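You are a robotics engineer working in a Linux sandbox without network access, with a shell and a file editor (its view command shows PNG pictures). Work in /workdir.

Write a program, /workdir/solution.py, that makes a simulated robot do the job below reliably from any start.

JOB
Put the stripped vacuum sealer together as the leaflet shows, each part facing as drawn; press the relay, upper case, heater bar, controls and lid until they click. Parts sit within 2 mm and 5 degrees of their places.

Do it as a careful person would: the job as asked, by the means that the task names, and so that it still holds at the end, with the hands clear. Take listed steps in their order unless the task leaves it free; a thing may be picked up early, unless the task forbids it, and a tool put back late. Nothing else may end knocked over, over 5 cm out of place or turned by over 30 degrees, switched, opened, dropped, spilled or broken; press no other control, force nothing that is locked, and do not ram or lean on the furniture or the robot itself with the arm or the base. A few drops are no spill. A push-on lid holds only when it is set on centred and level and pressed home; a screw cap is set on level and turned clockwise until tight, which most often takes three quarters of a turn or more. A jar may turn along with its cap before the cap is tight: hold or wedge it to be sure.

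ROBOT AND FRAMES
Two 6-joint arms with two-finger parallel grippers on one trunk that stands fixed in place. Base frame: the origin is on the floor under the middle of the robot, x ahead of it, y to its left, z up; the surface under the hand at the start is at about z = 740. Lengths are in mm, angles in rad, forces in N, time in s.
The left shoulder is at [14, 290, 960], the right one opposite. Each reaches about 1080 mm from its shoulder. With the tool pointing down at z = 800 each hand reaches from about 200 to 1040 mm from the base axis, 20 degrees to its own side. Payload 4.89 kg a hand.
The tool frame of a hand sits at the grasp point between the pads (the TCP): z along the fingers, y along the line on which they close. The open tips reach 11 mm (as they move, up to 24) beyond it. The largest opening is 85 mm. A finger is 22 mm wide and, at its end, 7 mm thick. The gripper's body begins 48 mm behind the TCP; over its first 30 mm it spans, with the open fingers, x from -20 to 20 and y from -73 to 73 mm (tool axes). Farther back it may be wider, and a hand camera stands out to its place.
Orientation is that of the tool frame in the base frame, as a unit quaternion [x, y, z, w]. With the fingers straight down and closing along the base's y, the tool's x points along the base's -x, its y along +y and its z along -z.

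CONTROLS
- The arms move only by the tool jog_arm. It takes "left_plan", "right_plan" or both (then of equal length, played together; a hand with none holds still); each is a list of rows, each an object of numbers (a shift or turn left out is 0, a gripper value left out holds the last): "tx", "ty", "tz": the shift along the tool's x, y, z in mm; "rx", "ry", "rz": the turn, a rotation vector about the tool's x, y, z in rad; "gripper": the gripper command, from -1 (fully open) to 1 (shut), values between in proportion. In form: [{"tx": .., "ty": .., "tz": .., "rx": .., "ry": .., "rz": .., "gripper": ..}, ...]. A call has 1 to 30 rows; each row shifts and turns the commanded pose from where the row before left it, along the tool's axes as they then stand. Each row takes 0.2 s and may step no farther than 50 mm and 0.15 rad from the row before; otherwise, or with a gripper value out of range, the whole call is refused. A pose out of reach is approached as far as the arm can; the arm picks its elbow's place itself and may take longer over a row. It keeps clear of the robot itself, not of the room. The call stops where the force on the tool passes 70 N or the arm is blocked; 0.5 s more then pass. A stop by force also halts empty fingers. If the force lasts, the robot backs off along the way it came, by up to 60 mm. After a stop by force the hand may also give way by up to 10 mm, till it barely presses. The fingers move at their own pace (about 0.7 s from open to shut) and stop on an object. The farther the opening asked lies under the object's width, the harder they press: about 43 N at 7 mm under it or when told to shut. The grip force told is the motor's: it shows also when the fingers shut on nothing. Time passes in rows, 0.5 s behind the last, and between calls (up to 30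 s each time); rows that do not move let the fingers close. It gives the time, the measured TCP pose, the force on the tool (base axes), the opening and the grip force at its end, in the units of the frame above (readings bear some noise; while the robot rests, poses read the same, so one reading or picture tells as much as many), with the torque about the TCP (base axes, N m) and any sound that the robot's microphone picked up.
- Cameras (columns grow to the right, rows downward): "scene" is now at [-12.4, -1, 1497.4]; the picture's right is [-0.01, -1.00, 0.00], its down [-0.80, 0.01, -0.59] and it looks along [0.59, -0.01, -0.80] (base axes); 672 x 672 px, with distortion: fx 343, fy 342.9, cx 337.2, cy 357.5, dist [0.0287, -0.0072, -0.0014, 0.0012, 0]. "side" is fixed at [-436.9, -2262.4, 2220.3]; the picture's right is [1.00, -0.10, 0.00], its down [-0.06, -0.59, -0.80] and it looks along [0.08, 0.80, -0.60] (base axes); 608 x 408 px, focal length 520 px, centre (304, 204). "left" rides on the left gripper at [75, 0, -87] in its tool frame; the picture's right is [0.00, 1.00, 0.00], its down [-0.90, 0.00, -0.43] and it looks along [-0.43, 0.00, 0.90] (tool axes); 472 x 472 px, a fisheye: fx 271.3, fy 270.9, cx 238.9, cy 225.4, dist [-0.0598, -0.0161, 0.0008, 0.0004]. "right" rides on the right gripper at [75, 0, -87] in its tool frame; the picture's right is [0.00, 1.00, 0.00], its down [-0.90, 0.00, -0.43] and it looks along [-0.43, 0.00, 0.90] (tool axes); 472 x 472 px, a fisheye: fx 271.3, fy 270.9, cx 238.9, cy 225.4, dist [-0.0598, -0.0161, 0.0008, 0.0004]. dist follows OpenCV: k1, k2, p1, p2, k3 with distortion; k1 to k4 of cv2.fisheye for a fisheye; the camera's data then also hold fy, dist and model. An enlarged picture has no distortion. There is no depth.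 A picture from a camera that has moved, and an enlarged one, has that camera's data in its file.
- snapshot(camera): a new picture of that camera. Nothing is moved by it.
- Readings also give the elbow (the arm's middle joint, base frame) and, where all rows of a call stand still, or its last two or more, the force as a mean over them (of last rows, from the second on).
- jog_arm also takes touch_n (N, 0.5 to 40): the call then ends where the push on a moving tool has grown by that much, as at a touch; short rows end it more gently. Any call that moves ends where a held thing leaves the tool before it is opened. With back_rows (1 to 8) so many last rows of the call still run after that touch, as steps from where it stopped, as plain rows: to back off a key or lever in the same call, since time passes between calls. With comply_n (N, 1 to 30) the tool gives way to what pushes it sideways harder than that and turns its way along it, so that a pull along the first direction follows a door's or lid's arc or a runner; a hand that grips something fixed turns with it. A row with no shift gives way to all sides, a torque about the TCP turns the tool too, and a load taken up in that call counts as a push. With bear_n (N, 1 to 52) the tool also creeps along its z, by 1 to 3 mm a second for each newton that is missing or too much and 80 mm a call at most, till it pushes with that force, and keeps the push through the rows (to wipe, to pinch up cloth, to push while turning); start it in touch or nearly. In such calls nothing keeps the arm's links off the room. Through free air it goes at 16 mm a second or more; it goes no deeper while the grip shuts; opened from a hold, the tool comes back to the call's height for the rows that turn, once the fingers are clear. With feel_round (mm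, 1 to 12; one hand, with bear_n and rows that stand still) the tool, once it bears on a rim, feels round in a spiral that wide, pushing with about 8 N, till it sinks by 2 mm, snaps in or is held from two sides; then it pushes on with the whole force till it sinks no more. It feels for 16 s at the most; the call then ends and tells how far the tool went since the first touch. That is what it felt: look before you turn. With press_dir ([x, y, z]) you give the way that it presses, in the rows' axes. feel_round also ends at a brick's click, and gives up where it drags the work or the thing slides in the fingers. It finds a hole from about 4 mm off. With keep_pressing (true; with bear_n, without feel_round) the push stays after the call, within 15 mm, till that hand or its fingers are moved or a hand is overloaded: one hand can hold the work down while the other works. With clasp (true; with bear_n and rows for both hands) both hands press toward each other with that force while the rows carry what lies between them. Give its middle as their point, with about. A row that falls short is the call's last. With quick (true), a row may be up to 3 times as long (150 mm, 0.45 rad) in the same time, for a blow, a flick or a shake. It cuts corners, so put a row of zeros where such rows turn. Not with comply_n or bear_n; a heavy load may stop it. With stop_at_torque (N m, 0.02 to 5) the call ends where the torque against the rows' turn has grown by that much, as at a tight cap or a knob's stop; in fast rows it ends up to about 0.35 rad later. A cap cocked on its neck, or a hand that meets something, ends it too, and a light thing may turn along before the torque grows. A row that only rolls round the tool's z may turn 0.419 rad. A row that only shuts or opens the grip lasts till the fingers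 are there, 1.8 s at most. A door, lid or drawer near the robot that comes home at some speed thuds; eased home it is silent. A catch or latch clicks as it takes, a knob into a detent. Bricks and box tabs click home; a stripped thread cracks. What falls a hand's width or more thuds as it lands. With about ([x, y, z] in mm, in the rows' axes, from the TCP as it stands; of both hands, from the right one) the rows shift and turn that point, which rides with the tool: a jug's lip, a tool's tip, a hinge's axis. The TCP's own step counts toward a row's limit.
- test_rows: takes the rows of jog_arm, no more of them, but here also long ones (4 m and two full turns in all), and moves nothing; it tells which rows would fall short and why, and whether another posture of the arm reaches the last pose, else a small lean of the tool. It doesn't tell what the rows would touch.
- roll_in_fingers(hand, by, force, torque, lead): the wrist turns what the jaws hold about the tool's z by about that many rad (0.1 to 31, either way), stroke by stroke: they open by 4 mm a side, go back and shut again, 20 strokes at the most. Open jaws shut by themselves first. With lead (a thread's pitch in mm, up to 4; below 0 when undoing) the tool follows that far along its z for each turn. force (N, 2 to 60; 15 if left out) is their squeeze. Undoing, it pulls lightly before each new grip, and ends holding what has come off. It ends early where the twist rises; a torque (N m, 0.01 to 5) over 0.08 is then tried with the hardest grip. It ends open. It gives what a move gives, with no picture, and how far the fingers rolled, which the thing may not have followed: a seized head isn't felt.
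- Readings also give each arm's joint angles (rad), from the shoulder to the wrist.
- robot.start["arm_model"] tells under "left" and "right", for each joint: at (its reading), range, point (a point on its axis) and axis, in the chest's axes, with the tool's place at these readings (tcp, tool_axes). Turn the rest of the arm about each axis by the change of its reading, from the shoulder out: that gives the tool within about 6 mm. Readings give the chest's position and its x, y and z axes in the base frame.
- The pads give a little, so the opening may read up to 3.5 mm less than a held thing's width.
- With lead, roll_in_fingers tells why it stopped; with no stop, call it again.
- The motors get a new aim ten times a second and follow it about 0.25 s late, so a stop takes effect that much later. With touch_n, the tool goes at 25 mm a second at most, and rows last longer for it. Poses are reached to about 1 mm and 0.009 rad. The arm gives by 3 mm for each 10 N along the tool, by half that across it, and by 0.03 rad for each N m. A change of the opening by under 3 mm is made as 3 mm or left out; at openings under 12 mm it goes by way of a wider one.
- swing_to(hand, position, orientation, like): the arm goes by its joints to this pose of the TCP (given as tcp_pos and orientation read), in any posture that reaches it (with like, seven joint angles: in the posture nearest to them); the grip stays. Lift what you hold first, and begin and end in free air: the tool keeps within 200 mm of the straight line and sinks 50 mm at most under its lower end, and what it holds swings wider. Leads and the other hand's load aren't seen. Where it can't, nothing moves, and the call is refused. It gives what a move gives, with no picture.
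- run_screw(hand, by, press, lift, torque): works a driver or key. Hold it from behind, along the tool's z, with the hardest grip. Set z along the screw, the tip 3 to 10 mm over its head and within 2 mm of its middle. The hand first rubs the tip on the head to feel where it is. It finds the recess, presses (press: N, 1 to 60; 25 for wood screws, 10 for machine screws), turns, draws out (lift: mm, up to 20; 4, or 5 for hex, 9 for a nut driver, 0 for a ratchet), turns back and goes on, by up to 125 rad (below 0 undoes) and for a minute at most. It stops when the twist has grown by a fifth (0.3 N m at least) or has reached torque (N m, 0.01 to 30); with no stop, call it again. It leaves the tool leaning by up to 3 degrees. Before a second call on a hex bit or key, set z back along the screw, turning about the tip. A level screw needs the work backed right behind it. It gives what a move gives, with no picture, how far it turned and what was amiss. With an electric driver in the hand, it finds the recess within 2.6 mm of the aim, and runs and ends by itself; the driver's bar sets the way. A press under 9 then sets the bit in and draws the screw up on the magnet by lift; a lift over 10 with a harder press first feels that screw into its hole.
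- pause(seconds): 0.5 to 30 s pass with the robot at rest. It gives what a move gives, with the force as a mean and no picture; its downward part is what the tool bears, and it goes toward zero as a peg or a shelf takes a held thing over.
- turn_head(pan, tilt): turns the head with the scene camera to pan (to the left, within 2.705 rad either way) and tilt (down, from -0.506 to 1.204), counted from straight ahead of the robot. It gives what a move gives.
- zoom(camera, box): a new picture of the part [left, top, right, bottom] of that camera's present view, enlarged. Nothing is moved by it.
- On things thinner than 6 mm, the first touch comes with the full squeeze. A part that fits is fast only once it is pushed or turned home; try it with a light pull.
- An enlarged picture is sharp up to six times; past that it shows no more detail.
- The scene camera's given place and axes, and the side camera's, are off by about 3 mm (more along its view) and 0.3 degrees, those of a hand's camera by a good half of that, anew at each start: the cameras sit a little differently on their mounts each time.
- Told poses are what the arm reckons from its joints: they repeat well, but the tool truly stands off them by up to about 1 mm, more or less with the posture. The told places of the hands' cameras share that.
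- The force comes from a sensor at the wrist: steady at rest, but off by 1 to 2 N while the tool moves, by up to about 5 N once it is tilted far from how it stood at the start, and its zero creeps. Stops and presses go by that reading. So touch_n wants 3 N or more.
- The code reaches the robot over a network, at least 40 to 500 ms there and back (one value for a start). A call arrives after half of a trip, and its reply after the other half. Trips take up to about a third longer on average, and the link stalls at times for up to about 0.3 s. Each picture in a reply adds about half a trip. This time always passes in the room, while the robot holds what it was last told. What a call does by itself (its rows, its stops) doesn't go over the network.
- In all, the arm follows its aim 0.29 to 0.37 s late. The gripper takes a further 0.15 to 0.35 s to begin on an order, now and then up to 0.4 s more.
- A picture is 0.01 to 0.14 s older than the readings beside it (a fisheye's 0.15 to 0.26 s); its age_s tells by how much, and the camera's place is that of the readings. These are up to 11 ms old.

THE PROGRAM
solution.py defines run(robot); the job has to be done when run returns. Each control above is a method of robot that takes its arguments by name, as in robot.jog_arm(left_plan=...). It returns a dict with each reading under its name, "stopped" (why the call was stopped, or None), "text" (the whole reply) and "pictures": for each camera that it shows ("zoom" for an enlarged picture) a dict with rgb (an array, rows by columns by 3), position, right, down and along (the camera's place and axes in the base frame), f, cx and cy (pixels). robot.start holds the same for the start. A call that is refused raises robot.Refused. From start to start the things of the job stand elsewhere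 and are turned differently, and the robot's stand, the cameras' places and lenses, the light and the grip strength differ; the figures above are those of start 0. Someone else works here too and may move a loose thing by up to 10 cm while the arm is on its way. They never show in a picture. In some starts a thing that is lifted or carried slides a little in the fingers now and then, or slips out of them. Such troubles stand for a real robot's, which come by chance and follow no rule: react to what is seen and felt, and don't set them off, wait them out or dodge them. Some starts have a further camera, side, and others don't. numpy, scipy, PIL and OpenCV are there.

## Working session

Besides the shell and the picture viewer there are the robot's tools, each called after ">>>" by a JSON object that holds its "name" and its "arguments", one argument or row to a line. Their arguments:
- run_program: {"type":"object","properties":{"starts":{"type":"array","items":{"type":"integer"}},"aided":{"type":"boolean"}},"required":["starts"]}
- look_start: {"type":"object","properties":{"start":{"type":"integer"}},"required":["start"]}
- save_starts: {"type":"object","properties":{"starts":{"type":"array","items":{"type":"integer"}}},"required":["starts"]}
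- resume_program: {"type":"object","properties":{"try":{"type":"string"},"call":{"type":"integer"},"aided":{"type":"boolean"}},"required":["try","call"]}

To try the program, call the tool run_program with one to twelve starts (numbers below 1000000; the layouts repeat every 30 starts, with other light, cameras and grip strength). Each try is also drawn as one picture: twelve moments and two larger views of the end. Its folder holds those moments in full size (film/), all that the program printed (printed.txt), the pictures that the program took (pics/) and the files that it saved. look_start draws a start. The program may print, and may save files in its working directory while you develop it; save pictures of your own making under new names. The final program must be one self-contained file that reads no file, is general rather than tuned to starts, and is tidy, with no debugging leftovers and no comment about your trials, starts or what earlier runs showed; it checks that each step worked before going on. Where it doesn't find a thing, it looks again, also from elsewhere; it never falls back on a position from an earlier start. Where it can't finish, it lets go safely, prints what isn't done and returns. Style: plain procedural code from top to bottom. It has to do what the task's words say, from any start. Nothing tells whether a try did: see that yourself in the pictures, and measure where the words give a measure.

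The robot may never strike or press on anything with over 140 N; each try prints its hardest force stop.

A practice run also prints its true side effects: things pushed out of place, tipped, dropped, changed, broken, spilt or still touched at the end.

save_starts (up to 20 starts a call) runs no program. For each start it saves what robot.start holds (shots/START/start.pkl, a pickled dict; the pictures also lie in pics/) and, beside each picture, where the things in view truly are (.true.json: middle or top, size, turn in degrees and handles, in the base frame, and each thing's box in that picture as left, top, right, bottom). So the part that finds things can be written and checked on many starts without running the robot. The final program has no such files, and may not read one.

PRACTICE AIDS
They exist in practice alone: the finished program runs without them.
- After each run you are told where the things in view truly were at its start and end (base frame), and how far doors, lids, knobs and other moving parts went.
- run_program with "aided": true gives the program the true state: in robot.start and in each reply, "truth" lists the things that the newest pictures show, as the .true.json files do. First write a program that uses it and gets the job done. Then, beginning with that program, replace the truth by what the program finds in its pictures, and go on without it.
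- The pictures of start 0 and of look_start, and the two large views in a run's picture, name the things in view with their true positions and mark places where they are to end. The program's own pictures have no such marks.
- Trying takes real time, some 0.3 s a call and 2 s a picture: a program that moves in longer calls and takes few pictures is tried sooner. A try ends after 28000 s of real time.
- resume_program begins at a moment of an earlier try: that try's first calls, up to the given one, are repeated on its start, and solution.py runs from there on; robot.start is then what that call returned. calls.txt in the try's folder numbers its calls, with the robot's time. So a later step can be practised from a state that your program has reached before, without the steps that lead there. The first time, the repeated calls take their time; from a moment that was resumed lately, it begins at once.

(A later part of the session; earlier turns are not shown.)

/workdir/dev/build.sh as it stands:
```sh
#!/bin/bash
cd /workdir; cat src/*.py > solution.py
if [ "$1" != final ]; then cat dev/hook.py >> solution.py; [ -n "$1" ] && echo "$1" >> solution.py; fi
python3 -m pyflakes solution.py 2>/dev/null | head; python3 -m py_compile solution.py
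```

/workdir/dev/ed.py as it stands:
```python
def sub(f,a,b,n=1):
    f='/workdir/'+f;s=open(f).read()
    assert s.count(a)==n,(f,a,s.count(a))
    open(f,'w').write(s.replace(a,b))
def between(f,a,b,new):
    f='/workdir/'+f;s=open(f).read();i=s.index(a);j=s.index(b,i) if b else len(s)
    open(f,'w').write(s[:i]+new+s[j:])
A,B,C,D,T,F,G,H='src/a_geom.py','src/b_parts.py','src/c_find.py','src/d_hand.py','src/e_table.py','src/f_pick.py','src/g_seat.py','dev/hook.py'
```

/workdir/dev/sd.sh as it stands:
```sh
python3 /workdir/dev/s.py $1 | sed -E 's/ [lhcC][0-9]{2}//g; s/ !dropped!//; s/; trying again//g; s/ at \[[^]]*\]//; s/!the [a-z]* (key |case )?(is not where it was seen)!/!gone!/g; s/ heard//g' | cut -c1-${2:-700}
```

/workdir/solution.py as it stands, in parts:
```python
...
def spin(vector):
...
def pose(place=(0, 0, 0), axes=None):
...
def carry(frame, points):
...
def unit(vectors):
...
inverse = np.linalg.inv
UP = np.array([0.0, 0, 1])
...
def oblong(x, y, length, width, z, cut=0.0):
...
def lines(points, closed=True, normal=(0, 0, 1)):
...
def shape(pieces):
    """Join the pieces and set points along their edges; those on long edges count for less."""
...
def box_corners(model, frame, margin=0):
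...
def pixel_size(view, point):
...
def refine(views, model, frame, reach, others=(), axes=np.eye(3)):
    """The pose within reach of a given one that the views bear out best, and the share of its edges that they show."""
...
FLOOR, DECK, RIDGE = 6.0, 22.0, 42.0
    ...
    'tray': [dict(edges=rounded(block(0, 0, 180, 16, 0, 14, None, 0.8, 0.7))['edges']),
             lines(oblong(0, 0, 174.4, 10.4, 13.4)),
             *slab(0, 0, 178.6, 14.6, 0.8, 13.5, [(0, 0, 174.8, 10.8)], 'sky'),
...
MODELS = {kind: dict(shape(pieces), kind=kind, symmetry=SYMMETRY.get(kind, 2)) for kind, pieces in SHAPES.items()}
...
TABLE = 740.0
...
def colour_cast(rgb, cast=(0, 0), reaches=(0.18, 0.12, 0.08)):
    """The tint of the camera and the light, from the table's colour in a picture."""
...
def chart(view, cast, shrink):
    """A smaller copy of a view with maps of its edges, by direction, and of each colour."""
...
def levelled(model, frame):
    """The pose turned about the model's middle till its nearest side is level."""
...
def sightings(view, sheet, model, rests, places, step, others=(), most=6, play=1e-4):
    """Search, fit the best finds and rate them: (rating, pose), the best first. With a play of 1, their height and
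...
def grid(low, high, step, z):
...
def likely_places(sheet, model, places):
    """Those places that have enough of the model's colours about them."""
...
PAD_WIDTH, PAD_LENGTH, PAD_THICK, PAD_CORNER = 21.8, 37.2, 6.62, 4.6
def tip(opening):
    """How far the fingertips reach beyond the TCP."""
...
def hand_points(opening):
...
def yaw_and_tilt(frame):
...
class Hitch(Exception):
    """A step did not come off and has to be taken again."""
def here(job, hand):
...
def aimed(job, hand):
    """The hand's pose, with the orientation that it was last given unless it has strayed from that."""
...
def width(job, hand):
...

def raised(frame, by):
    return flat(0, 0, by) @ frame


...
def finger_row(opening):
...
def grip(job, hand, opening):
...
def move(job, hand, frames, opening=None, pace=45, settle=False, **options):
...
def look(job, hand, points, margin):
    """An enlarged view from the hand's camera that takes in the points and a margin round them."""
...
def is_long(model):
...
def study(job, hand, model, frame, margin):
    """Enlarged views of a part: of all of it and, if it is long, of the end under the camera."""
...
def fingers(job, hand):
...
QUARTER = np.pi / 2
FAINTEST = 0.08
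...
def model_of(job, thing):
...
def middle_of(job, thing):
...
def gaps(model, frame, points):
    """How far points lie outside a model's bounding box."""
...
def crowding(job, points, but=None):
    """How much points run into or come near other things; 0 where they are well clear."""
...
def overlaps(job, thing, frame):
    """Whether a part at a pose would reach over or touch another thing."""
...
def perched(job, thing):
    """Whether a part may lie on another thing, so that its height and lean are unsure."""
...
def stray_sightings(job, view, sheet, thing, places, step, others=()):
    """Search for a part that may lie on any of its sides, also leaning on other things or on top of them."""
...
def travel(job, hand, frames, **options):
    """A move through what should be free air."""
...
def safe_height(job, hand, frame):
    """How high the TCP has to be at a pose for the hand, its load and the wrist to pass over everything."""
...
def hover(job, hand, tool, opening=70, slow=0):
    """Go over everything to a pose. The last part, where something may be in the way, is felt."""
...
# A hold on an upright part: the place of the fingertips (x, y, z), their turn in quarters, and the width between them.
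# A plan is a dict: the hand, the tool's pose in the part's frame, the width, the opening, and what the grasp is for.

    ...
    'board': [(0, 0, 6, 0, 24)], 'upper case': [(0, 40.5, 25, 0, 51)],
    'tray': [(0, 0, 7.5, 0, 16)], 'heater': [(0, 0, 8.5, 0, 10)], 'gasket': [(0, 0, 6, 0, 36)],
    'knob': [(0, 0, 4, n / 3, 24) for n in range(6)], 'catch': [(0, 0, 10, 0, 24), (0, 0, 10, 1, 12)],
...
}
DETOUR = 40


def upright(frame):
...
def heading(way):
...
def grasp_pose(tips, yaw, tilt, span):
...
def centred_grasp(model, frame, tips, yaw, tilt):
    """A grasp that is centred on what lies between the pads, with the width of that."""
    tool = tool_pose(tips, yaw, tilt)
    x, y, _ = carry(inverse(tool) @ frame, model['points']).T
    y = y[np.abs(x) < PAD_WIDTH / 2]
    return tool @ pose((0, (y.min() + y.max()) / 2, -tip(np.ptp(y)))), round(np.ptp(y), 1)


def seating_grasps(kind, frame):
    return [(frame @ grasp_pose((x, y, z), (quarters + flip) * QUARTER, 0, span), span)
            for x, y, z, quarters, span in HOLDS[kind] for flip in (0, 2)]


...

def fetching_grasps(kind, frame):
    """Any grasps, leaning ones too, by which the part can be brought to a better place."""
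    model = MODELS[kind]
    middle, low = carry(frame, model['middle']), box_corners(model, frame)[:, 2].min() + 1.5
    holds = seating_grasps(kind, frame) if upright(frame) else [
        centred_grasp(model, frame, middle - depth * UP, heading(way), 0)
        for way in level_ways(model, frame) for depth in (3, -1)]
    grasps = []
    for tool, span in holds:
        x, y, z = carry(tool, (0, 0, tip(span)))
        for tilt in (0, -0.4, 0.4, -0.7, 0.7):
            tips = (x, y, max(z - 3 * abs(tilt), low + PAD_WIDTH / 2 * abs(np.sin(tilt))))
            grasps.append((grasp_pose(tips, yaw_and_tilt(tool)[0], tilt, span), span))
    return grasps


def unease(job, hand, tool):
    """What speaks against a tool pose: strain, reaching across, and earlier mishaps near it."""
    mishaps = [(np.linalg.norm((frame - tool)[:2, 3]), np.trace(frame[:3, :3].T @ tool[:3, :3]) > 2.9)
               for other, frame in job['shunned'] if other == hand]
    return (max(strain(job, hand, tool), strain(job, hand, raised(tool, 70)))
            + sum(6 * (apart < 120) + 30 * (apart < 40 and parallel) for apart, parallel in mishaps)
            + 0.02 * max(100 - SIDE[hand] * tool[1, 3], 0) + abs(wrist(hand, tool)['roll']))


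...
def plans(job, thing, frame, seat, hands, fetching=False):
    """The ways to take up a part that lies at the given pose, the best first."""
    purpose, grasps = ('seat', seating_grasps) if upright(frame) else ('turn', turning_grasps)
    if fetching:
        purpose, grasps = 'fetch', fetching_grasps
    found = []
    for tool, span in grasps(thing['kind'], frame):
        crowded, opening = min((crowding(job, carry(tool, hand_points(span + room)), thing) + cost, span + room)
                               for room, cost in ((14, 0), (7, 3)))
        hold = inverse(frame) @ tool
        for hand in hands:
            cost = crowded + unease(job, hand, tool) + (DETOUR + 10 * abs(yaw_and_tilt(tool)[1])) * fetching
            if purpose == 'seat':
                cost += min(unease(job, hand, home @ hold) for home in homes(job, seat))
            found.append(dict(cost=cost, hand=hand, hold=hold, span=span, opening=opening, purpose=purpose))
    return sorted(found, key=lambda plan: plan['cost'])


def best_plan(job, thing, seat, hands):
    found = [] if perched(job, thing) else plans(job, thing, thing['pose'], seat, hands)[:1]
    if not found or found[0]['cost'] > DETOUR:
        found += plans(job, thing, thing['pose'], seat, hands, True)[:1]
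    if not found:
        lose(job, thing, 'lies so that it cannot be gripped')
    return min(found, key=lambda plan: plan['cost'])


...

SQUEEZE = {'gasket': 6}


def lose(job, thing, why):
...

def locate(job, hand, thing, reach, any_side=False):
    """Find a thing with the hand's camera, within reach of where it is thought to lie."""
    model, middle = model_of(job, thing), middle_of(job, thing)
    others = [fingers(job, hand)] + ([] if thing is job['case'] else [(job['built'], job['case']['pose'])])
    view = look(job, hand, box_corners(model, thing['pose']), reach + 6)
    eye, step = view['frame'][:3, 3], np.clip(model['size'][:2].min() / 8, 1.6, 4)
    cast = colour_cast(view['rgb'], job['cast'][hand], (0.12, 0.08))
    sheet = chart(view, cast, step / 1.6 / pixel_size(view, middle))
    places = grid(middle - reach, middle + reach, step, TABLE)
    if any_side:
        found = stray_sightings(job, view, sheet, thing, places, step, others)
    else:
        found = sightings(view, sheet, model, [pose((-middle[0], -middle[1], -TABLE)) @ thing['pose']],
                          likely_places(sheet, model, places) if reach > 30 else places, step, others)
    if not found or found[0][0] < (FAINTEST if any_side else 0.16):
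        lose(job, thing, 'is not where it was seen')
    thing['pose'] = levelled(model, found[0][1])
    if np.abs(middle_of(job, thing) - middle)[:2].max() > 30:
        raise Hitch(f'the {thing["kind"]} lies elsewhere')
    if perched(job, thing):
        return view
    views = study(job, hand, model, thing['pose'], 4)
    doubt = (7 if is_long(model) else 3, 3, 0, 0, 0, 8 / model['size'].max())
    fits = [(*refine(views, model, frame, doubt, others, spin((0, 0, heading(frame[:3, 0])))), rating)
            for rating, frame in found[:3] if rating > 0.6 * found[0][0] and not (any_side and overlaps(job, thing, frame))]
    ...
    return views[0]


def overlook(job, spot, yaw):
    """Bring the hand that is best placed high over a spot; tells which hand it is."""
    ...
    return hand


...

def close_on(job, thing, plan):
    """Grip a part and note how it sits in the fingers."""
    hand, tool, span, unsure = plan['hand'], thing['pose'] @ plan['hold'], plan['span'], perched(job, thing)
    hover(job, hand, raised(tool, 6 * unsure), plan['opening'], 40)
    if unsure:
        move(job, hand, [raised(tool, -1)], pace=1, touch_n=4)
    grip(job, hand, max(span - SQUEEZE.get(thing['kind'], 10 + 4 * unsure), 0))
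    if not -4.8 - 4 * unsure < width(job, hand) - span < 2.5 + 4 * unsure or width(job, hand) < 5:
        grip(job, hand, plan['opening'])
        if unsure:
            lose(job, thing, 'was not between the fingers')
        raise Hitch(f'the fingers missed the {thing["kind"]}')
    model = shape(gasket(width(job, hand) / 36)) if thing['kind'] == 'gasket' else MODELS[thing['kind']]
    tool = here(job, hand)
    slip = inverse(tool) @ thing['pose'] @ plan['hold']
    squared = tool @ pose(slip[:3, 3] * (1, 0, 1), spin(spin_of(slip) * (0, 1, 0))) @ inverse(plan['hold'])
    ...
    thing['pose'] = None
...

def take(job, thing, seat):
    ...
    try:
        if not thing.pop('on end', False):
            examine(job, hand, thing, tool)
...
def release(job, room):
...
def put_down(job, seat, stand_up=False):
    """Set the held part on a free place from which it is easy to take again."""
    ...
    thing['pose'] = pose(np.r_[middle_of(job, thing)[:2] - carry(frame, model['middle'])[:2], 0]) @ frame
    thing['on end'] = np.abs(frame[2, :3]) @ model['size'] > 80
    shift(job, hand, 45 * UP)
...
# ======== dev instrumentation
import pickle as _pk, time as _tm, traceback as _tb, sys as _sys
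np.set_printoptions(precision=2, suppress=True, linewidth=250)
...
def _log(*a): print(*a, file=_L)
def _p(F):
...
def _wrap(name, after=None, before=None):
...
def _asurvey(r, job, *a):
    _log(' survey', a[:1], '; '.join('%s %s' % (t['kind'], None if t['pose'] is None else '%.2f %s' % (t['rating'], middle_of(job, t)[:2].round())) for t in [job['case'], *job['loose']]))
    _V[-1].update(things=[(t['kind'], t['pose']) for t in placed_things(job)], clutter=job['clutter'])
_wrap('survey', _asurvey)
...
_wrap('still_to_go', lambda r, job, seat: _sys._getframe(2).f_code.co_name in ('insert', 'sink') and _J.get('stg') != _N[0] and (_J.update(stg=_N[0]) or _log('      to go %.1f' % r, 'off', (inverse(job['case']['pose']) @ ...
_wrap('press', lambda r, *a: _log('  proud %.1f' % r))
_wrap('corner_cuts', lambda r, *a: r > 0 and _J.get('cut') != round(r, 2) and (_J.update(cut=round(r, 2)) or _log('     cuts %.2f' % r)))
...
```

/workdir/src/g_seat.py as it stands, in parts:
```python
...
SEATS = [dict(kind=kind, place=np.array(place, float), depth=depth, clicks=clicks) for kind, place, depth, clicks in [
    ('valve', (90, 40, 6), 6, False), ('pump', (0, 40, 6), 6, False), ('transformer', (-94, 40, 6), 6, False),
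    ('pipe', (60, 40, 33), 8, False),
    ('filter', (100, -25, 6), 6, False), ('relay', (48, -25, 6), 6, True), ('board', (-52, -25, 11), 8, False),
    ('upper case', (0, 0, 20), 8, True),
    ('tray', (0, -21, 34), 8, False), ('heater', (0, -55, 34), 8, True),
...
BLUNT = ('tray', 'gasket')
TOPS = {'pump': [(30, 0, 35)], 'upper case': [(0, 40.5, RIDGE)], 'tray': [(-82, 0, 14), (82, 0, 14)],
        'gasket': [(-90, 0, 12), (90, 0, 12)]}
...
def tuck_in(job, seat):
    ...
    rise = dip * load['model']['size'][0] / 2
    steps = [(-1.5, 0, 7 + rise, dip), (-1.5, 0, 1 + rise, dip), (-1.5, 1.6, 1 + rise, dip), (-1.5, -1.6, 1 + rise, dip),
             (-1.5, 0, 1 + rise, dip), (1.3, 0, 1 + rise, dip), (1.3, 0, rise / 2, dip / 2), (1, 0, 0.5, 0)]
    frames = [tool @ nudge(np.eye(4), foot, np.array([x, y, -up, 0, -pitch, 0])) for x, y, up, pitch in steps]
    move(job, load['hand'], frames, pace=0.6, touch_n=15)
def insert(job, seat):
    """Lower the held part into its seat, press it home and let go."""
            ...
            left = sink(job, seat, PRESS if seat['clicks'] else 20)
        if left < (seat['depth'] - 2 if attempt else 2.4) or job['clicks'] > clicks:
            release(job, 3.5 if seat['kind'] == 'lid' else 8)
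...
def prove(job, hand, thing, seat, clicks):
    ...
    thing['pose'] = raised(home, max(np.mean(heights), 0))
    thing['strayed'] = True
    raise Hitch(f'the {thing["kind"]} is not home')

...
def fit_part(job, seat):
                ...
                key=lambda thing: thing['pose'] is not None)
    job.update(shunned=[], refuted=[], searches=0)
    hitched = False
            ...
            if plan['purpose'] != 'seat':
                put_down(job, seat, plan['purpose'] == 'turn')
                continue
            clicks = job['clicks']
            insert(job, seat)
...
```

```bash
cd /workdir/dev; cat > /tmp/e1.py <<'EOF'
from ed import *
sub(B,"lines(oblong(0, 0, 174.4, 10.4, 13.4))","lines(oblong(0, 0, 173.2, 10.4, 13.4))")
sub(F,"'heater': [(0, 0, 8.5, 0, 10)]","'heater': [(0, 0, 6.5, 0, 10)]")
# fetching: shifted grasps, nothing else between the pads
between(F,"def fetching_grasps","def unease",'''def fetching_grasps(kind, frame):
    """Any grasps, leaning and off-centre ones too, by which the part can be brought to a better place."""
    model = MODELS[kind]
    middle, low = carry(frame, model['middle']), box_corners(model, frame)[:, 2].min() + 1.5
    holds = seating_grasps(kind, frame) if upright(frame) else [
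        centred_grasp(model, frame, middle - depth * UP, heading(way), 0)
        for way in level_ways(model, frame) for depth in (3, -1)]
    grasps = []
    for tool, span in holds:
        for tilt, aside in ((0, 0), (0, -8), (0, 8), (-0.4, 0), (0.4, 0), (-0.7, 0), (0.7, 0)):
            x, y, z = carry(tool, (aside, 0, tip(span)))
            tips = (x, y, max(z - 3 * abs(tilt), low + PAD_WIDTH / 2 * abs(np.sin(tilt))))
            grasps.append((grasp_pose(tips, yaw_and_tilt(tool)[0], tilt, span), span, 10 * abs(tilt) + abs(aside)))
    return grasps


''')
sub(F,"(quarters + flip) * QUARTER, 0, span), span)\n","(quarters + flip) * QUARTER, 0, span), span, 0)\n")
sub(F,"for tool, span in holds:","for tool, span, _ in holds:")
sub(F,"-tip(np.ptp(y)))), round(np.ptp(y), 1)","-tip(np.ptp(y)))), round(np.ptp(y), 1), 0")
sub(F,"# A plan is a dict:","# A grasp: the tool's pose, the width, and how much less firm it is than the best.\n# A plan is a dict:")
between(F,"    for tool, span in grasps(thing","            if purpose == 'seat':",'''    for tool, span, drawback in grasps(thing['kind'], frame):
        crowded, opening = min((crowding(job, carry(tool, hand_points(span + room)), thing) + cost, span + room)
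                               for room, cost in ((14, 0), (7, 3)))
        swept = grid((-10, -opening / 2), (10, opening / 2), 2.5, tip(span) - 4)
        crowded += crowding(job, carry(tool, swept), thing)
        hold = inverse(frame) @ tool
        for hand in hands:
            cost = crowded + drawback + unease(job, hand, tool) + job['detour'] * fetching
''')
sub(F,"found[0]['cost'] > DETOUR","found[0]['cost'] > job['detour']")
sub(F,"DETOUR = 40\n","")
sub(G,"job.update(shunned=[], refuted=[], searches=0)","job.update(shunned=[], refuted=[], searches=0, detour=40)")
sub(G,"""                put_down(job, seat, plan['purpose'] == 'turn')
""","""                put_down(job, seat, plan['purpose'] == 'turn')
                job['detour'] += 30 * (plan['purpose'] == 'fetch')
""")
# two views of a perched part
between(F,"def locate(","def overlook",'''def triangulate(job, hand, thing, first, found):
    """Look at a part whose height is unsure from a second place; gives the find that both views bear out best."""
    model, before = MODELS[thing['kind']], fingers(job, hand)
    aside = min((pose(s * 45 * unit(before[1][:3, 1] * (1, 1, 0)) + 10 * UP) @ aimed(job, hand) for s in (-1, 1)),
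                key=lambda tool: unease(job, hand, tool) + safe_height(job, hand, tool))
    travel(job, hand, [aside], settle=True)
    second = look(job, hand, box_corners(model, thing['pose']), 30)
    others, fits = [before, fingers(job, hand), (job['built'], job['case']['pose'])], []
    for rating, frame in found[:8]:
        ray = unit(carry(frame, model['middle']) - first['frame'][:3, 3])
        axes = Rotation.align_vectors([ray], [-UP])[0].as_matrix()
        frame, merit = refine([first, second], model, frame, (1.5, 1.5, 20, 0.08, 0.08, 0.03), others, axes)
        fits.append((merit * rating ** 0.4, frame))
    return max(fits, key=lambda entry: entry[0])[1]


def locate(job, hand, thing, reach, any_side=False):
    """Find a thing with the hand's camera, within reach of where it is thought to lie."""
    model, middle = model_of(job, thing), middle_of(job, thing)
    others = [fingers(job, hand)] + ([] if thing is job['case'] else [(job['built'], job['case']['pose'])])
    view = look(job, hand, box_corners(model, thing['pose']), reach + 6)
    step = np.clip(model['size'][:2].min() / 8, 1.6, 4)
    cast = colour_cast(view['rgb'], job['cast'][hand], (0.12, 0.08))
    sheet = chart(view, cast, step / 1.6 / pixel_size(view, middle))
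    places = grid(middle - reach, middle + reach, step, TABLE)
    if any_side:
        found = stray_sightings(job, view, sheet, thing, places, step, others)
    else:
        found = sightings(view, sheet, model, [pose((-middle[0], -middle[1], -TABLE)) @ thing['pose']],
                          likely_places(sheet, model, places) if reach > 30 else places, step, others)
    if not found or found[0][0] < (FAINTEST if any_side else 0.16):
        lose(job, thing, 'is not where it was seen')
    thing['pose'] = levelled(model, found[0][1])
    if np.abs(middle_of(job, thing) - middle)[:2].max() > 30:
        raise Hitch(f'the {thing["kind"]} lies elsewhere')
    if perched(job, thing):
        thing['pose'] = levelled(model, triangulate(job, hand, thing, view, found))
        return view
    views = study(job, hand, model, thing['pose'], 4)
    doubt = (7 if is_long(model) else 3, 3, 0, 0, 0, 8 / model['size'].max())
    fits = [(*refine(views, model, frame, doubt, others, spin((0, 0, heading(frame[:3, 0])))), rating)
            for rating, frame in found[:3] if rating > 0.6 * found[0][0] and not (any_side and overlaps(job, thing, frame))]
    thing['pose'] = max(fits, key=lambda entry: entry[1] + any_side * entry[2], default=found[0][::-1])[0]
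    return views[0]


''')
between(F,"def close_on(","    model = shape(gasket",'''def close_on(job, thing, plan):
    """Grip a part and note how it sits in the fingers."""
    hand, tool, span, unsure = plan['hand'], thing['pose'] @ plan['hold'], plan['span'], perched(job, thing)
    hover(job, hand, raised(tool, 6 * unsure), plan['opening'], 40)
    if unsure:
        unloaded = borne(job, hand)
        move(job, hand, [raised(tool, -1)], pace=1, touch_n=4)
    grip(job, hand, max(span - SQUEEZE.get(thing['kind'], 10 + 8 * unsure), 0))
    if not -4.8 - 8 * unsure < width(job, hand) - span < 2.5 + 8 * unsure or width(job, hand) < 5:
        grip(job, hand, plan['opening'])
        if unsure:
            lose(job, thing, 'was not between the fingers')
        thing['strayed'] = True
        raise Hitch(f'the fingers missed the {thing["kind"]}')
''')
sub(F,"""    if unsure:
        travel(job, hand, [raised(aimed(job, hand), 60)], pace=10)
""","""    if unsure:
        start = aimed(job, hand)
        travel(job, hand, [raised(start, 20)], pace=4)
        if borne(job, hand) - unloaded > WEIGHT.get(thing['kind'], 0.5) + 1.5:
            move(job, hand, [start], pace=2, touch_n=8)
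            release(job, plan['opening'] - span)
            raise Hitch(f'something came up with the {thing["kind"]}')
        travel(job, hand, [raised(start, 60)], pace=10)
""")
sub(F,"SQUEEZE = {'gasket': 6}\n","SQUEEZE = {'gasket': 6}\nWEIGHT = {'pump': 1.3, 'transformer': 3.1, 'upper case': 3.3, 'lid': 1.5}\n")
sub(D,"def raised(frame, by):",'''def borne(job, hand):
    """The weight on the resting hand."""
    return -job['robot'].pause(seconds=1.5)[hand + '_contact_force'][2]


def raised(frame, by):''')
sub(F,"thing.pop('on end', False)","thing.pop('known', False)")
sub(F,"thing['on end'] =","thing['known'] =")
sub(G,"""    thing['strayed'] = True
    raise Hitch(f'the {thing["kind"]} is not home')""","""    thing.update(strayed=True, known=True)
    raise Hitch(f'the {thing["kind"]} is not home')""")
sub(G,"'upper case': [(0, 40.5, RIDGE)]","'upper case': [(0, -2, DECK)]")
between(G,"    steps = [(-1.5, 0, 7","    frames = [tool @",'''    steps = [(-3, 0, 7 + rise, dip), (-3, 0, 1 + rise, dip), (-3, 1.6, 1 + rise, dip), (-3, -1.6, 1 + rise, dip),
             (-3, 0, 1 + rise, dip), (2.6, 0, 1 + rise, dip), (2.6, 0, rise / 2, dip / 2), (2.2, 0, 0.5, 0)]
''')
sub(G,"left < (seat['depth'] - 2 if attempt else 2.4)","left < seat['depth'] - (2 if attempt else 4)")
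sub(H,"_V[-1].update(things=","_V[-1].update(things=")
sub(H,"_wrap('press',","_wrap('triangulate', lambda r, job, hand, thing, first, found: (_V[-1].update(found=found[:12], first=first['id'], case=job['case']['pose']), _log('  triangulated', _p(r), carry(r, MODELS[thing['kind']]['middle']))))\n_wrap('borne', lambda r, *a: _log('     borne %.1f' % r))\n_wrap('press',")
sub(H,"import pickle as _pk,","import warnings as _w; _w.simplefilter('ignore')\nimport pickle as _pk,")
EOF
python3 -c "import sys;sys.path.insert(0,'.');exec(open('/tmp/e1.py').read())"
cat > drop.py <<'EOF'

# dev only: let each part fall once during its real carry, to exercise the recovery
_bo = bring_over; _dropped = {}; _jog0 = jog; _arm = {}
def jog(job, hand, rows, **o):
    if not _arm.get('on') or len(rows) < 5:
        return _jog0(job, hand, rows, **o)
    if _arm['skip']:
        _arm['skip'] -= 1
        return _jog0(job, hand, rows, **o)
    _arm['on'] = False
    k = int(_arm['u'] * (len(rows) - 3))
    rows = [dict(r) for r in rows[:k + 3]]
    rows[k].update(finger_row(job['load']['span'] + 9))
    _jog0(job, hand, rows, **o)
    _log(' HITCH DROP %s at %s' % ('case' if gaps(job['built'], job['case']['pose'], here(job, hand)[:3, 3] * (1, 1, 0) + 750 * UP) < 0 else 'table', here(job, hand)[:3, 3].round()))
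    _jog0(job, hand, [dict(tz=-35)] * 2); grip(job, hand, 0)
    raise Hitch('dropped')
def bring_over(job, seat):
    n = len(job['done'])
    if _dropped.get(n, 0) < TIMES and seat['kind'] in DROP_KINDS:
        _dropped[n] = _dropped.get(n, 0) + 1
        rng = np.random.default_rng(n + 100 * SEED + 1000 * _dropped[n] + int(job['case']['pose'][0, 3]))
        _arm.update(on=True, skip=int(rng.random() < LOWER), u=rng.uniform(FROM, 1))
    try:
        return _bo(job, seat)
    finally:
        _arm['on'] = False
EOF
cat > dropbuild.sh <<'EOF'
#!/bin/bash
# dropbuild.sh 'SEED=1;TIMES=1;...'  (append the drop harness to solution.py)
cd /workdir; sed -i "/; trying again/d" solution.py
(echo "DROP_KINDS=[s['kind'] for s in SEATS];SEED=1;TIMES=1;LOWER=0.1;FROM=0.15"; echo "$1"; cat dev/drop.py) >> solution.py
EOF
cd ..; grep -n "depth'\] - (2" src/g_seat.py; bash dev/build.sh; bash dev/dropbuild.sh; python3 -m py_compile solution.py
```

```text
135:        if left < seat['depth'] - (2 if attempt else 4) or job['clicks'] > clicks:
```

```bash
cd /workdir; sed -i "s/left < seat\['depth'\] - (2 if attempt else 4)/left < (seat['depth'] - 2 if attempt else 2.9)/" src/g_seat.py; bash dev/build.sh; bash dev/dropbuild.sh; python3 -m py_compile solution.py
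```

```text
(no output)
```

>>> {"name": "run_program", "arguments": {
  "starts": [0,2,4,5],
  "aided": true
}}

```text
start 0: the program ran to its end; ended at 1352 s after 541 calls; force stops 0; side effects: none; picture: runs/021_start0/film.png
truly, at the start (base frame, mm): lower case middle [542.0, -50.0, 754.0], turned -173.0 degrees; transformer middle [463.0, -365.0, 759.0], turned -179.0 degrees; small pump middle [618.0, -453.0, 757.0], turned -41.0 degrees; air valve middle [508.0, -288.0, 757.0], turned -26.0 degrees; air filter middle [579.0, -276.0, 750.0], turned 5.0 degrees; air pipe middle [823.0, -459.0, 748.0], turned 33.0 degrees; control board middle [760.0, -324.0, 748.0], turned -89.0 degrees; drip tray middle [644.0, 440.0, 747.0], turned 27.0 degrees; oblong gasket middle [779.0, 247.0, 746.0], turned 173.0 degrees; relay middle [700.0, -324.0, 747.0], turned 82.0 degrees; upper case middle [796.0, -44.0, 766.0], turned -89.0 degrees; heater bar middle [632.0, 316.0, 746.0], turned -6.0 degrees; lid catch middle [665.0, -286.0, 746.0], turned 93.0 degrees; lid catch middle [745.0, -414.0, 746.0], turned 51.0 degrees; green key top middle [894.0, -340.0, 747.0], turned 78.0 degrees; orange key top middle [886.0, -403.0, 747.0], turned 154.0 degrees
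truly, at the end (base frame, mm): lower case middle [542.0, -50.0, 754.0], turned -173.0 degrees; transformer middle [639.0, -78.0, 765.0], turned -173.0 degrees; small pump middle [547.0, -89.0, 763.0], turned -173.0 degrees; air valve middle [458.0, -100.0, 763.0], turned 7.0 degrees; air filter middle [440.0, -37.0, 756.0], turned -45.0 degrees; air pipe middle [501.0, -58.0, 754.0], turned -160.0 degrees; control board middle [590.0, -18.0, 759.0], turned 7.0 degrees; drip tray middle [644.0, 440.0, 747.0], turned 27.0 degrees; oblong gasket middle [779.0, 247.0, 746.0], turned 173.0 degrees; relay middle [491.0, -31.0, 756.0], turned 7.0 degrees; upper case middle [796.0, -44.0, 766.0], turned -89.0 degrees; heater bar middle [632.0, 316.0, 746.0], turned -6.0 degrees; lid catch middle [665.0, -286.0, 746.0], turned 93.0 degrees; lid catch middle [745.0, -414.0, 746.0], turned 51.0 degrees; green key top middle [894.0, -340.0, 747.0], turned 78.0 degrees; orange key top middle [886.0, -403.0, 747.0], turned 154.0 degrees
job['robot'].jog_arm(**{hand + '_plan': rows[first:first + 30]}, **options)
  File "solution.py", line 1790, in g
    r = getattr(s._r, n)(*a, **k)
           ~~~~~~~~~~~~^^
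Refused: row 8 steps farther than a row can; nothing moved

start 2: the program ran to its end; ended at 1879 s after 703 calls; force stops 0; side effects: none; picture: runs/021_start2/film.png
truly, at the start (base frame, mm): lower case middle [578.0, 135.0, 754.0], turned -90.0 degrees; transformer middle [505.0, -67.0, 759.0], turned -108.0 degrees; small pump middle [806.0, -247.0, 757.0], turned 164.0 degrees; air valve middle [591.0, -266.0, 757.0], turned -100.0 degrees; air filter middle [816.0, -172.0, 750.0], turned 21.0 degrees; air pipe middle [754.0, -65.0, 748.0], turned -67.0 degrees; control board middle [466.0, -135.0, 748.0], turned 4.0 degrees; drip tray middle [510.0, 572.0, 747.0], turned 46.0 degrees; oblong gasket middle [466.0, 448.0, 746.0], turned 169.0 degrees; relay middle [653.0, -221.0, 747.0], turned -178.0 degrees; upper case middle [739.0, 151.0, 766.0], turned -89.0 degrees; heater bar middle [751.0, 517.0, 746.0], turned -13.0 degrees; lid catch middle [693.0, -184.0, 746.0], turned -144.0 degrees; lid catch middle [457.0, -359.0, 746.0], turned -166.0 degrees; green key top middle [604.0, -166.0, 747.0], turned 109.0 degrees; orange key top middle [446.0, -235.0, 747.0], turned 41.0 degrees
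truly, at the end (base frame, mm): lower case middle [578.0, 135.0, 754.0], turned -90.0 degrees; transformer middle [618.0, 229.0, 765.0], turned -89.0 degrees; small pump middle [618.0, 135.0, 763.0], turned -90.0 degrees; air valve middle [618.0, 45.0, 763.0], turned 91.0 degrees; air filter middle [553.0, 35.0, 756.0], turned -93.0 degrees; air pipe middle [619.0, 76.0, 781.0], turned -90.0 degrees; control board middle [552.0, 187.0, 759.0], turned -90.0 degrees; drip tray middle [510.0, 572.0, 747.0], turned 46.0 degrees; oblong gasket middle [466.0, 448.0, 746.0], turned 169.0 degrees; relay middle [553.0, 87.0, 756.0], turned 90.0 degrees; upper case middle [517.0, 135.0, 786.0], turned -91.0 degrees; heater bar middle [751.0, 517.0, 746.0], turned -13.0 degrees; lid catch middle [693.0, -184.0, 746.0], turned -144.0 degrees; lid catch middle [457.0, -359.0, 746.0], turned -166.0 degrees; green key top middle [604.0, -166.0, 747.0], turned 109.0 degrees; orange key top middle [446.0, -235.0, 747.0], turned 41.0 degrees
Not fitted: upper case, tray, heater, gasket, knob, catch, catch, blue key, orange key, green key, display, lid

start 4: the program ran to its end; ended at 1323 s after 541 calls; force stops 0; side effects: none; picture: runs/021_start4/film.png
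truly, at the start (base frame, mm): lower case middle [519.0, -16.0, 754.0], turned -91.0 degrees; transformer middle [399.0, -158.0, 759.0], turned 114.0 degrees; small pump middle [620.0, -322.0, 757.0], turned -23.0 degrees; air valve middle [338.0, -229.0, 757.0], turned -135.0 degrees; air filter middle [751.0, -340.0, 750.0], turned -89.0 degrees; air pipe middle [625.0, -235.0, 748.0], turned -66.0 degrees; control board middle [859.0, -340.0, 748.0], turned -18.0 degrees; drip tray middle [612.0, 338.0, 747.0], turned 0.0 degrees; oblong gasket middle [596.0, 291.0, 746.0], turned 3.0 degrees; relay middle [511.0, -256.0, 747.0], turned -151.0 degrees; upper case middle [692.0, 2.0, 766.0], turned -91.0 degrees; heater bar middle [506.0, 435.0, 746.0], turned -18.0 degrees; lid catch middle [433.0, -287.0, 746.0], turned 64.0 degrees; lid catch middle [520.0, -199.0, 746.0], turned -24.0 degrees; green key top middle [558.0, -434.0, 747.0], turned -14.0 degrees; orange key top middle [606.0, -384.0, 747.0], turned -177.0 degrees
truly, at the end (base frame, mm): lower case middle [519.0, -16.0, 754.0], turned -91.0 degrees; transformer middle [560.0, 77.0, 765.0], turned 89.0 degrees; small pump middle [558.0, -17.0, 763.0], turned -91.0 degrees; air valve middle [558.0, -107.0, 763.0], turned -91.0 degrees; air filter middle [493.0, -116.0, 756.0], turned -68.0 degrees; air pipe middle [558.0, -77.0, 781.0], turned 89.0 degrees; control board middle [495.0, 36.0, 759.0], turned 89.0 degrees; drip tray middle [612.0, 338.0, 747.0], turned 0.0 degrees; oblong gasket middle [596.0, 291.0, 746.0], turned 3.0 degrees; relay middle [493.0, -64.0, 756.0], turned -91.0 degrees; upper case middle [523.0, -7.0, 791.0], turned -92.0 degrees; heater bar middle [506.0, 435.0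, 746.0], turned -18.0 degrees; lid catch middle [433.0, -287.0, 746.0], turned 64.0 degrees; lid catch middle [520.0, -199.0, 746.0], turned -24.0 degrees; green key top middle [558.0, -434.0, 747.0], turned -14.0 degrees; orange key top middle [606.0, -384.0, 747.0], turned -177.0 degrees
Not fitted: upper case, tray, heater, gasket, knob, catch, catch, blue key, orange key, green key, display, lid

start 5: the program ran to its end; ended at 775 s after 324 calls; force stops 0; side effects: none; picture: runs/021_start5/film.png
truly, at the start (base frame, mm): lower case middle [502.0, 40.0, 754.0], turned -100.0 degrees; transformer middle [671.0, -146.0, 759.0], turned -3.0 degrees; small pump middle [407.0, -345.0, 757.0], turned -132.0 degrees; air valve middle [591.0, -276.0, 757.0], turned 153.0 degrees; air filter middle [381.0, -160.0, 750.0], turned 53.0 degrees; air pipe middle [615.0, -351.0, 748.0], turned 166.0 degrees; control board middle [749.0, -167.0, 748.0], turned -101.0 degrees; drip tray middle [481.0, 401.0, 747.0], turned 166.0 degrees; oblong gasket middle [585.0, 324.0, 746.0], turned 2.0 degrees; relay middle [377.0, -116.0, 747.0], turned 157.0 degrees; upper case middle [687.0, 49.0, 766.0], turned -86.0 degrees; heater bar middle [563.0, 483.0, 746.0], turned -4.0 degrees; lid catch middle [392.0, -424.0, 746.0], turned -30.0 degrees; lid catch middle [489.0, -199.0, 746.0], turned -133.0 degrees; green key top middle [738.0, -299.0, 747.0], turned -170.0 degrees; orange key top middle [648.0, -274.0, 747.0], turned 141.0 degrees
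truly, at the end (base frame, mm): lower case middle [501.0, 39.0, 754.0], turned -100.0 degrees; transformer middle [558.0, 124.0, 765.0], turned 79.0 degrees; small pump middle [540.0, 32.0, 763.0], turned -100.0 degrees; air valve middle [524.0, -56.0, 763.0], turned 79.0 degrees; air filter middle [381.0, -160.0, 750.0], turned 53.0 degrees; air pipe middle [615.0, -351.0, 748.0], turned 166.0 degrees; control board middle [749.0, -167.0, 748.0], turned -101.0 degrees; drip tray middle [481.0, 401.0, 747.0], turned 166.0 degrees; oblong gasket middle [585.0, 324.0, 746.0], turned 2.0 degrees; relay middle [377.0, -116.0, 747.0], turned 157.0 degrees; upper case middle [687.0, 49.0, 766.0], turned -86.0 degrees; heater bar middle [563.0, 483.0, 746.0], turned -4.0 degrees; lid catch middle [392.0, -424.0, 746.0], turned -30.0 degrees; lid catch middle [489.0, -199.0, 746.0], turned -133.0 degrees; green key top middle [738.0, -299.0, 747.0], turned -170.0 degrees; orange key top middle [648.0, -274.0, 747.0], turned 141.0 degrees
Not fitted: transformer, pipe, filter, relay, board, upper case, tray, heater, gasket, knob, catch, catch, blue key, orange key, green key, display, lid
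```

```bash
cd /workdir; bash dev/sd.sh 021 420
```

```text
# 021_start0
 SURVEY
valve@18: s39 s82 T !DROP table! s62 SURVEY s35 s74 T >10.9 >-0.1 [-0.4]
pump@68: Prf44 s43 Prf44 T s47 T !DROP case! s49 SURVEY s35 s40 T >10.6 >-0.2 [-0.3]
transformer@126: s36 T !DROP case! s48 SURVEY s35 s33 T >10.9 >0.1 [-0.4]
pipe@171: s67 T !DROP case! s36 SURVEY s35 Prs117 s65 Prt1 T Prt1 s77 Prt1 T s73 T >13.2 >0.2 [-1.1]
filter@240: s88 T !DROP case! s16 SURVEY no  filter s49 !the filter lies elsewhere! s32 Prt34 s09 !the filter lies elsewhere! Plt6 s10 !the filter lies elsewhere! Prf54 s10 !the filter lies elsewhere! Plt37 s09 !the filter lies elsewhere! Prt6 s11 s !gone! s22 SURVEY s43 Prf666 s08 s04 !gone! s11 !the filter lies elsewhere! Prf192 s25 !the filter lies elsewhere! Plf141 s15 t68 t35 t44 t37 t40 t00 t43 t51 Plf66 T Plt0
relay@372: Prt6 s86 k1.70 k0.10 Prt0 T s78 k0.20 T !DROP table! s72 SURVEY s31 Prt1 s83 s79 k1.70 k0.10 Prt0 T s86 T >10.8 >1.2 SNAP >0.3
board@442: s44 T !DROP case! s29 SURVEY s26 Prf42 s22 t80 t79 t46 t38 t88 t47 t87 t73 Prf42 T s47 T >12.6 >0.4 [-0.2]
upper case@507: s14 !gone! s62 SURVEY s35 Prs39 s16 !the upper case lies elsewhere! Plf49 s54 !the upper case lies elsewhere! Plf55 !the left hand did not reach its aim! Prf55 !the right hand did not reach its aim! Plf69
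end 1009 s real, 541 calls, 143 views
# 021_start2
 SURVEY
valve@18: s44 s84 T !DROP case! s66 SURVEY s48 Prt1 s51 Prt1 T s67 T >10.2 >0.1 [0.3]
pump@82: s46 T !DROP case! s17 SURVEY s41 Plf41 s15 t63 t60 t70 t40 t38 t34 t37 t45 Plf42 T s48 T >11.1 >-0.1 [-0.6]
transformer@147: s40 T !DROP case! s16 SURVEY s39 Plf40 s08 t44 t43 t27 t31 t29 t27 t31 t33 Plf40 !the transformer was not between the fingers! s17 !the transformer lies elsewhere! Plf438 s06 !gone! s15 SURVEY s42 Plf48 s09 t30 t26 t28 t29 t30 t27 t31 t39 Plf48 !the left hand was stopped on its way! Prf48 s06 !gone! s16 !the transformer lies elsewhere! Prf53 s08 !gone! s17 SURVEY no  transformer s13 !the transformer 
pipe@351: s76 T !DROP table! s47 SURVEY s42 Plf291 s69 Plf136 T Plt0 s71 Plt0 T Plt0 s73 Plt0 T s78 T >13.1 >0.0 [-1.4]
filter@432: s13 !gone! s54 SURVEY s42 s20 T !DROP table! s41 SURVEY s45 Prf51 s48 t67 t71 t43 t39 t38 t31 t39 t35 Prf56 T Prt1 s70 s68 k1.20 Prt1 T s74 T >11.8 >0.1 [0.2]
relay@534: Prt1 s89 k1.60 k0.20 Prt1 T s91 T !DROP case! s20 SURVEY s41 Plf41 s35 t86 t86 t60 t39 t62 t55 t86 t52 Plf41 T s82 Plt0 T Plt0 s85 k1.70 k0.10 Plt0 T s84 k0.20 T >11.0 >1.1 SNAP >-0.5
board@633: s51 T !DROP table! s74 SURVEY s42 s59 T >12.7 >-0.0 [-0.7]
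upper case@678: s63 T !DROP table! s36 SURVEY no  lower case
end 1417 s real, 703 calls, 176 views
# 021_start4
 SURVEY
valve@18: s53 s87 T !DROP table! s69 SURVEY s52 s75 T >10.9 >0.3 [0.1]
pump@68: s48 T !DROP table! s42 SURVEY s52 s50 T >10.9 >0.0 [-0.0]
transformer@113: s46 T !DROP case! s17 SURVEY s52 Prf41 s11 t35 t63 t40 t47 t39 t39 t32 t63 Prf41 T Prt0 s38 Prt0 T s45 T >11.7 >0.2 [-0.1]
pipe@188: s84 T !DROP case! s53 SURVEY s52 Prf43 s78 t91 t91 t82 t68 t60 t91 t84 t57 Prf87 T Prt0 s78 Prt0 T !the right hand did not reach its aim! !the right hand did not reach its aim! !the right hand did not reach its aim! s72 T >13.4 >0.1 [-0.6]
filter@273: s87 s88 T !DROP case! s25 SURVEY s52 Prf148 s22 t41 t43 t43 t40 t45 t40 t43 t41 Prf136 T Prt0 s64 s74 Prt0 T Prt0 s76 k1.50 Prt1 T s82 T >10.9 >0.0 [0.1]
relay@368: Prt1 s81 k1.80 k0.00 Prt1 T s91 k0.20 T !DROP table! s71 SURVEY s54 Prf40 s84 s85 Prt0 T Prt0 s75 k1.80 Prt2 T s84 T >10.5 >1.3 SNAP >-0.3
board@451: s41 T THUD !DROP table! s30 SURVEY s50 Prf525 s25 t65 t92 t52 t67 t52 t46 t42 t66 Prf359 T Prt0 s51 T >14.0 >0.1 [0.1]
upper case@516: s43 T !DROP case! s30 SURVEY no  lower case
end 994 s real, 541 calls, 138 views
# 021_start5
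 SURVEY
valve@18: s56 s82 T !DROP table! s58 SURVEY s55 Prf40 s65 Prf40 T Prt0 s56 Prt0 T s75 T >11.7 >0.3 [0.6]
pump@94: s35 T !DROP case! s20 SURVEY s52 Prf43 s15 t76 t76 t60 t46 t74 t50 t51 t66 Prf43 T s54 T >11.0 >0.7 [0.4]
transformer@160: s38 T !DROP case! s23 SURVEY s49 Plf40 s08 t43 t31 t31 t35 t36 t27 t32 t31 Plf40 !the transformer was not between the fingers! s07 !gone! s24 SURVEY no  transformer s16 !the transformer lies elsewhere! s49 Prf45 s10 t36 t40 t43 t54 t32 t38 t35 t38 Prf45 !the transformer was not between the fingers! s22 SURVEY no  transformer s12 !the transformer lies elsewhere! s51 Plt4327 s04 !gone! s24 SURVEY no  t
end 710 s real, 324 calls, 72 views
```

```bash
cd /workdir; awk '/^== transformer/,/^== pipe/' runs/021_start5/log.txt | grep -E 'sightings v.*\(|triangulated|located|HITCH|plan|w[0-9.]+/[1-9]|TOUCH' | cut -c1-210 | head -24; python3 dev/v.py 021_start5 | tr ' ' '\n' | grep transformer | tr '\n' ' '
```

```text
  plan 5.6 right 35.6 49.6 seat
  located transformer [671.0 -144.9 740.0 | 0.0 0.0 -2.9] [ 671.02 -144.93  759.  ]
  plan 5.6 right 35.6 49.6 seat
   #167 t362 r n1  -> [ 670.3 -144.1  779.8] y-2.9 t1.3 F[0.0, -0.5, 0.6] w35.9/32 
  held [-2.2 0.0 39.8 | 180.0 1.3 179.9] vs plan [-1.3 0.0 -0.2 | 0.0 -1.3 -0.1]
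   #169 t366 r n16  -> [558.1 125.2 847.9] y79.8 t1.2 F[-0.1, -0.4, -2.4] w35.9/33 
   #170 t367 r n3  -> [556.3 124.9 844.2] y79.8 t1.2 F[-0.1, -0.3, -2.5] w35.9/32 
 HITCH DROP case at [556. 125. 826.]
   #174 t372 r n1  -> [557.6 125.8 896. ] y79.8 t1.2 F[0.0, -0.3, 0.0] w0.0/28 
 HITCH dropped
   #175 t373 r n1  -> [557.6 125.8 896. ] y79.8 t1.2 F[-0.1, -0.4, -0.1] w0.0/27 
     sightings v46 ['0.23', '0.22', '0.15', '0.14', '0.14', '0.14'] [555.9 122.4 749.1 | -1.7 -0.4 78.9] [([558.0, 124.0, 765.0], 80.0, 0)]
  located lower case [501.3 39.6 740.0 | 0.0 -0.0 -100.4] [501.27  39.61 760.5 ]
  plan 40.1 left 46 60 fetch
     sightings v50 ['0.08', '0.08', '0.07', '0.07', '0.07', '0.07'] [563.6 143.2 792.9 | 175.8 -17.1 73.7] [([558.0, 124.0, 765.0], 80.0, 0)]
  triangulated [561.7 144.1 792.1 | 172.7 -15.5 75.9] [565.23 148.39 773.97]
  located transformer [565.2 148.4 793.0 | 180.0 -0.0 74.9] [565.23 148.39 773.97]
  plan 40.0 left 46.0 60.0 fetch
   #198 t430 l n8 {'touch_n': 4} -> [564.7 149.4 802.6] y-15.4 t0.0 F[0.0, 0.1, 0.2] w60.3/0 TOUCH 3 (
   #199 t431 l n1  -> [564.5 147.7 807. ] y-15.5 t0.0 F[-2.4, -3.7, 10.1] w29.2/3 
 HITCH the transformer was not between the fingers
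     sightings v52 ['0.07', '0.07', '0.06', '0.05', '0.05', '0.05'] [683.1 233.1 763.0 | -36.5 90.0 0.0] [([558.0, 124.0, 765.0], 80.0, 0)]
 HITCH the transformer is not where it was seen
     sightings v53 ['0.24', '0.24', '0.16', '0.15', '0.15', '0.14'] [556.9 124.7 748.5 | -1.3 -0.4 78.2] [([558.0, 124.0, 765.0], 80.0, 0)]
42:locate:transformer 43:locate:transformer 44:close_on:transformer 45:bring_over:transformer 46:survey:transformer 47:locate:transformer 48:locate:transformer 49:locate:transformer 50:locate:transformer 51:triangulate:transformer 52:locate:transformer 53:survey:transformer 54:locate:transformer 55:locate:transformer 56:locate:transformer 57:locate:transformer 58:locate:transformer 59:triangulate:transformer 60:survey:transformer 61:locate:transformer 62:locate:transformer 63:locate:transformer 64:locate:transformer 65:locate:transformer 66:survey:transformer 67:locate:transformer 68:locate:transformer 69:locate:transformer 70:locate:transformer 71:locate:transformer 
```

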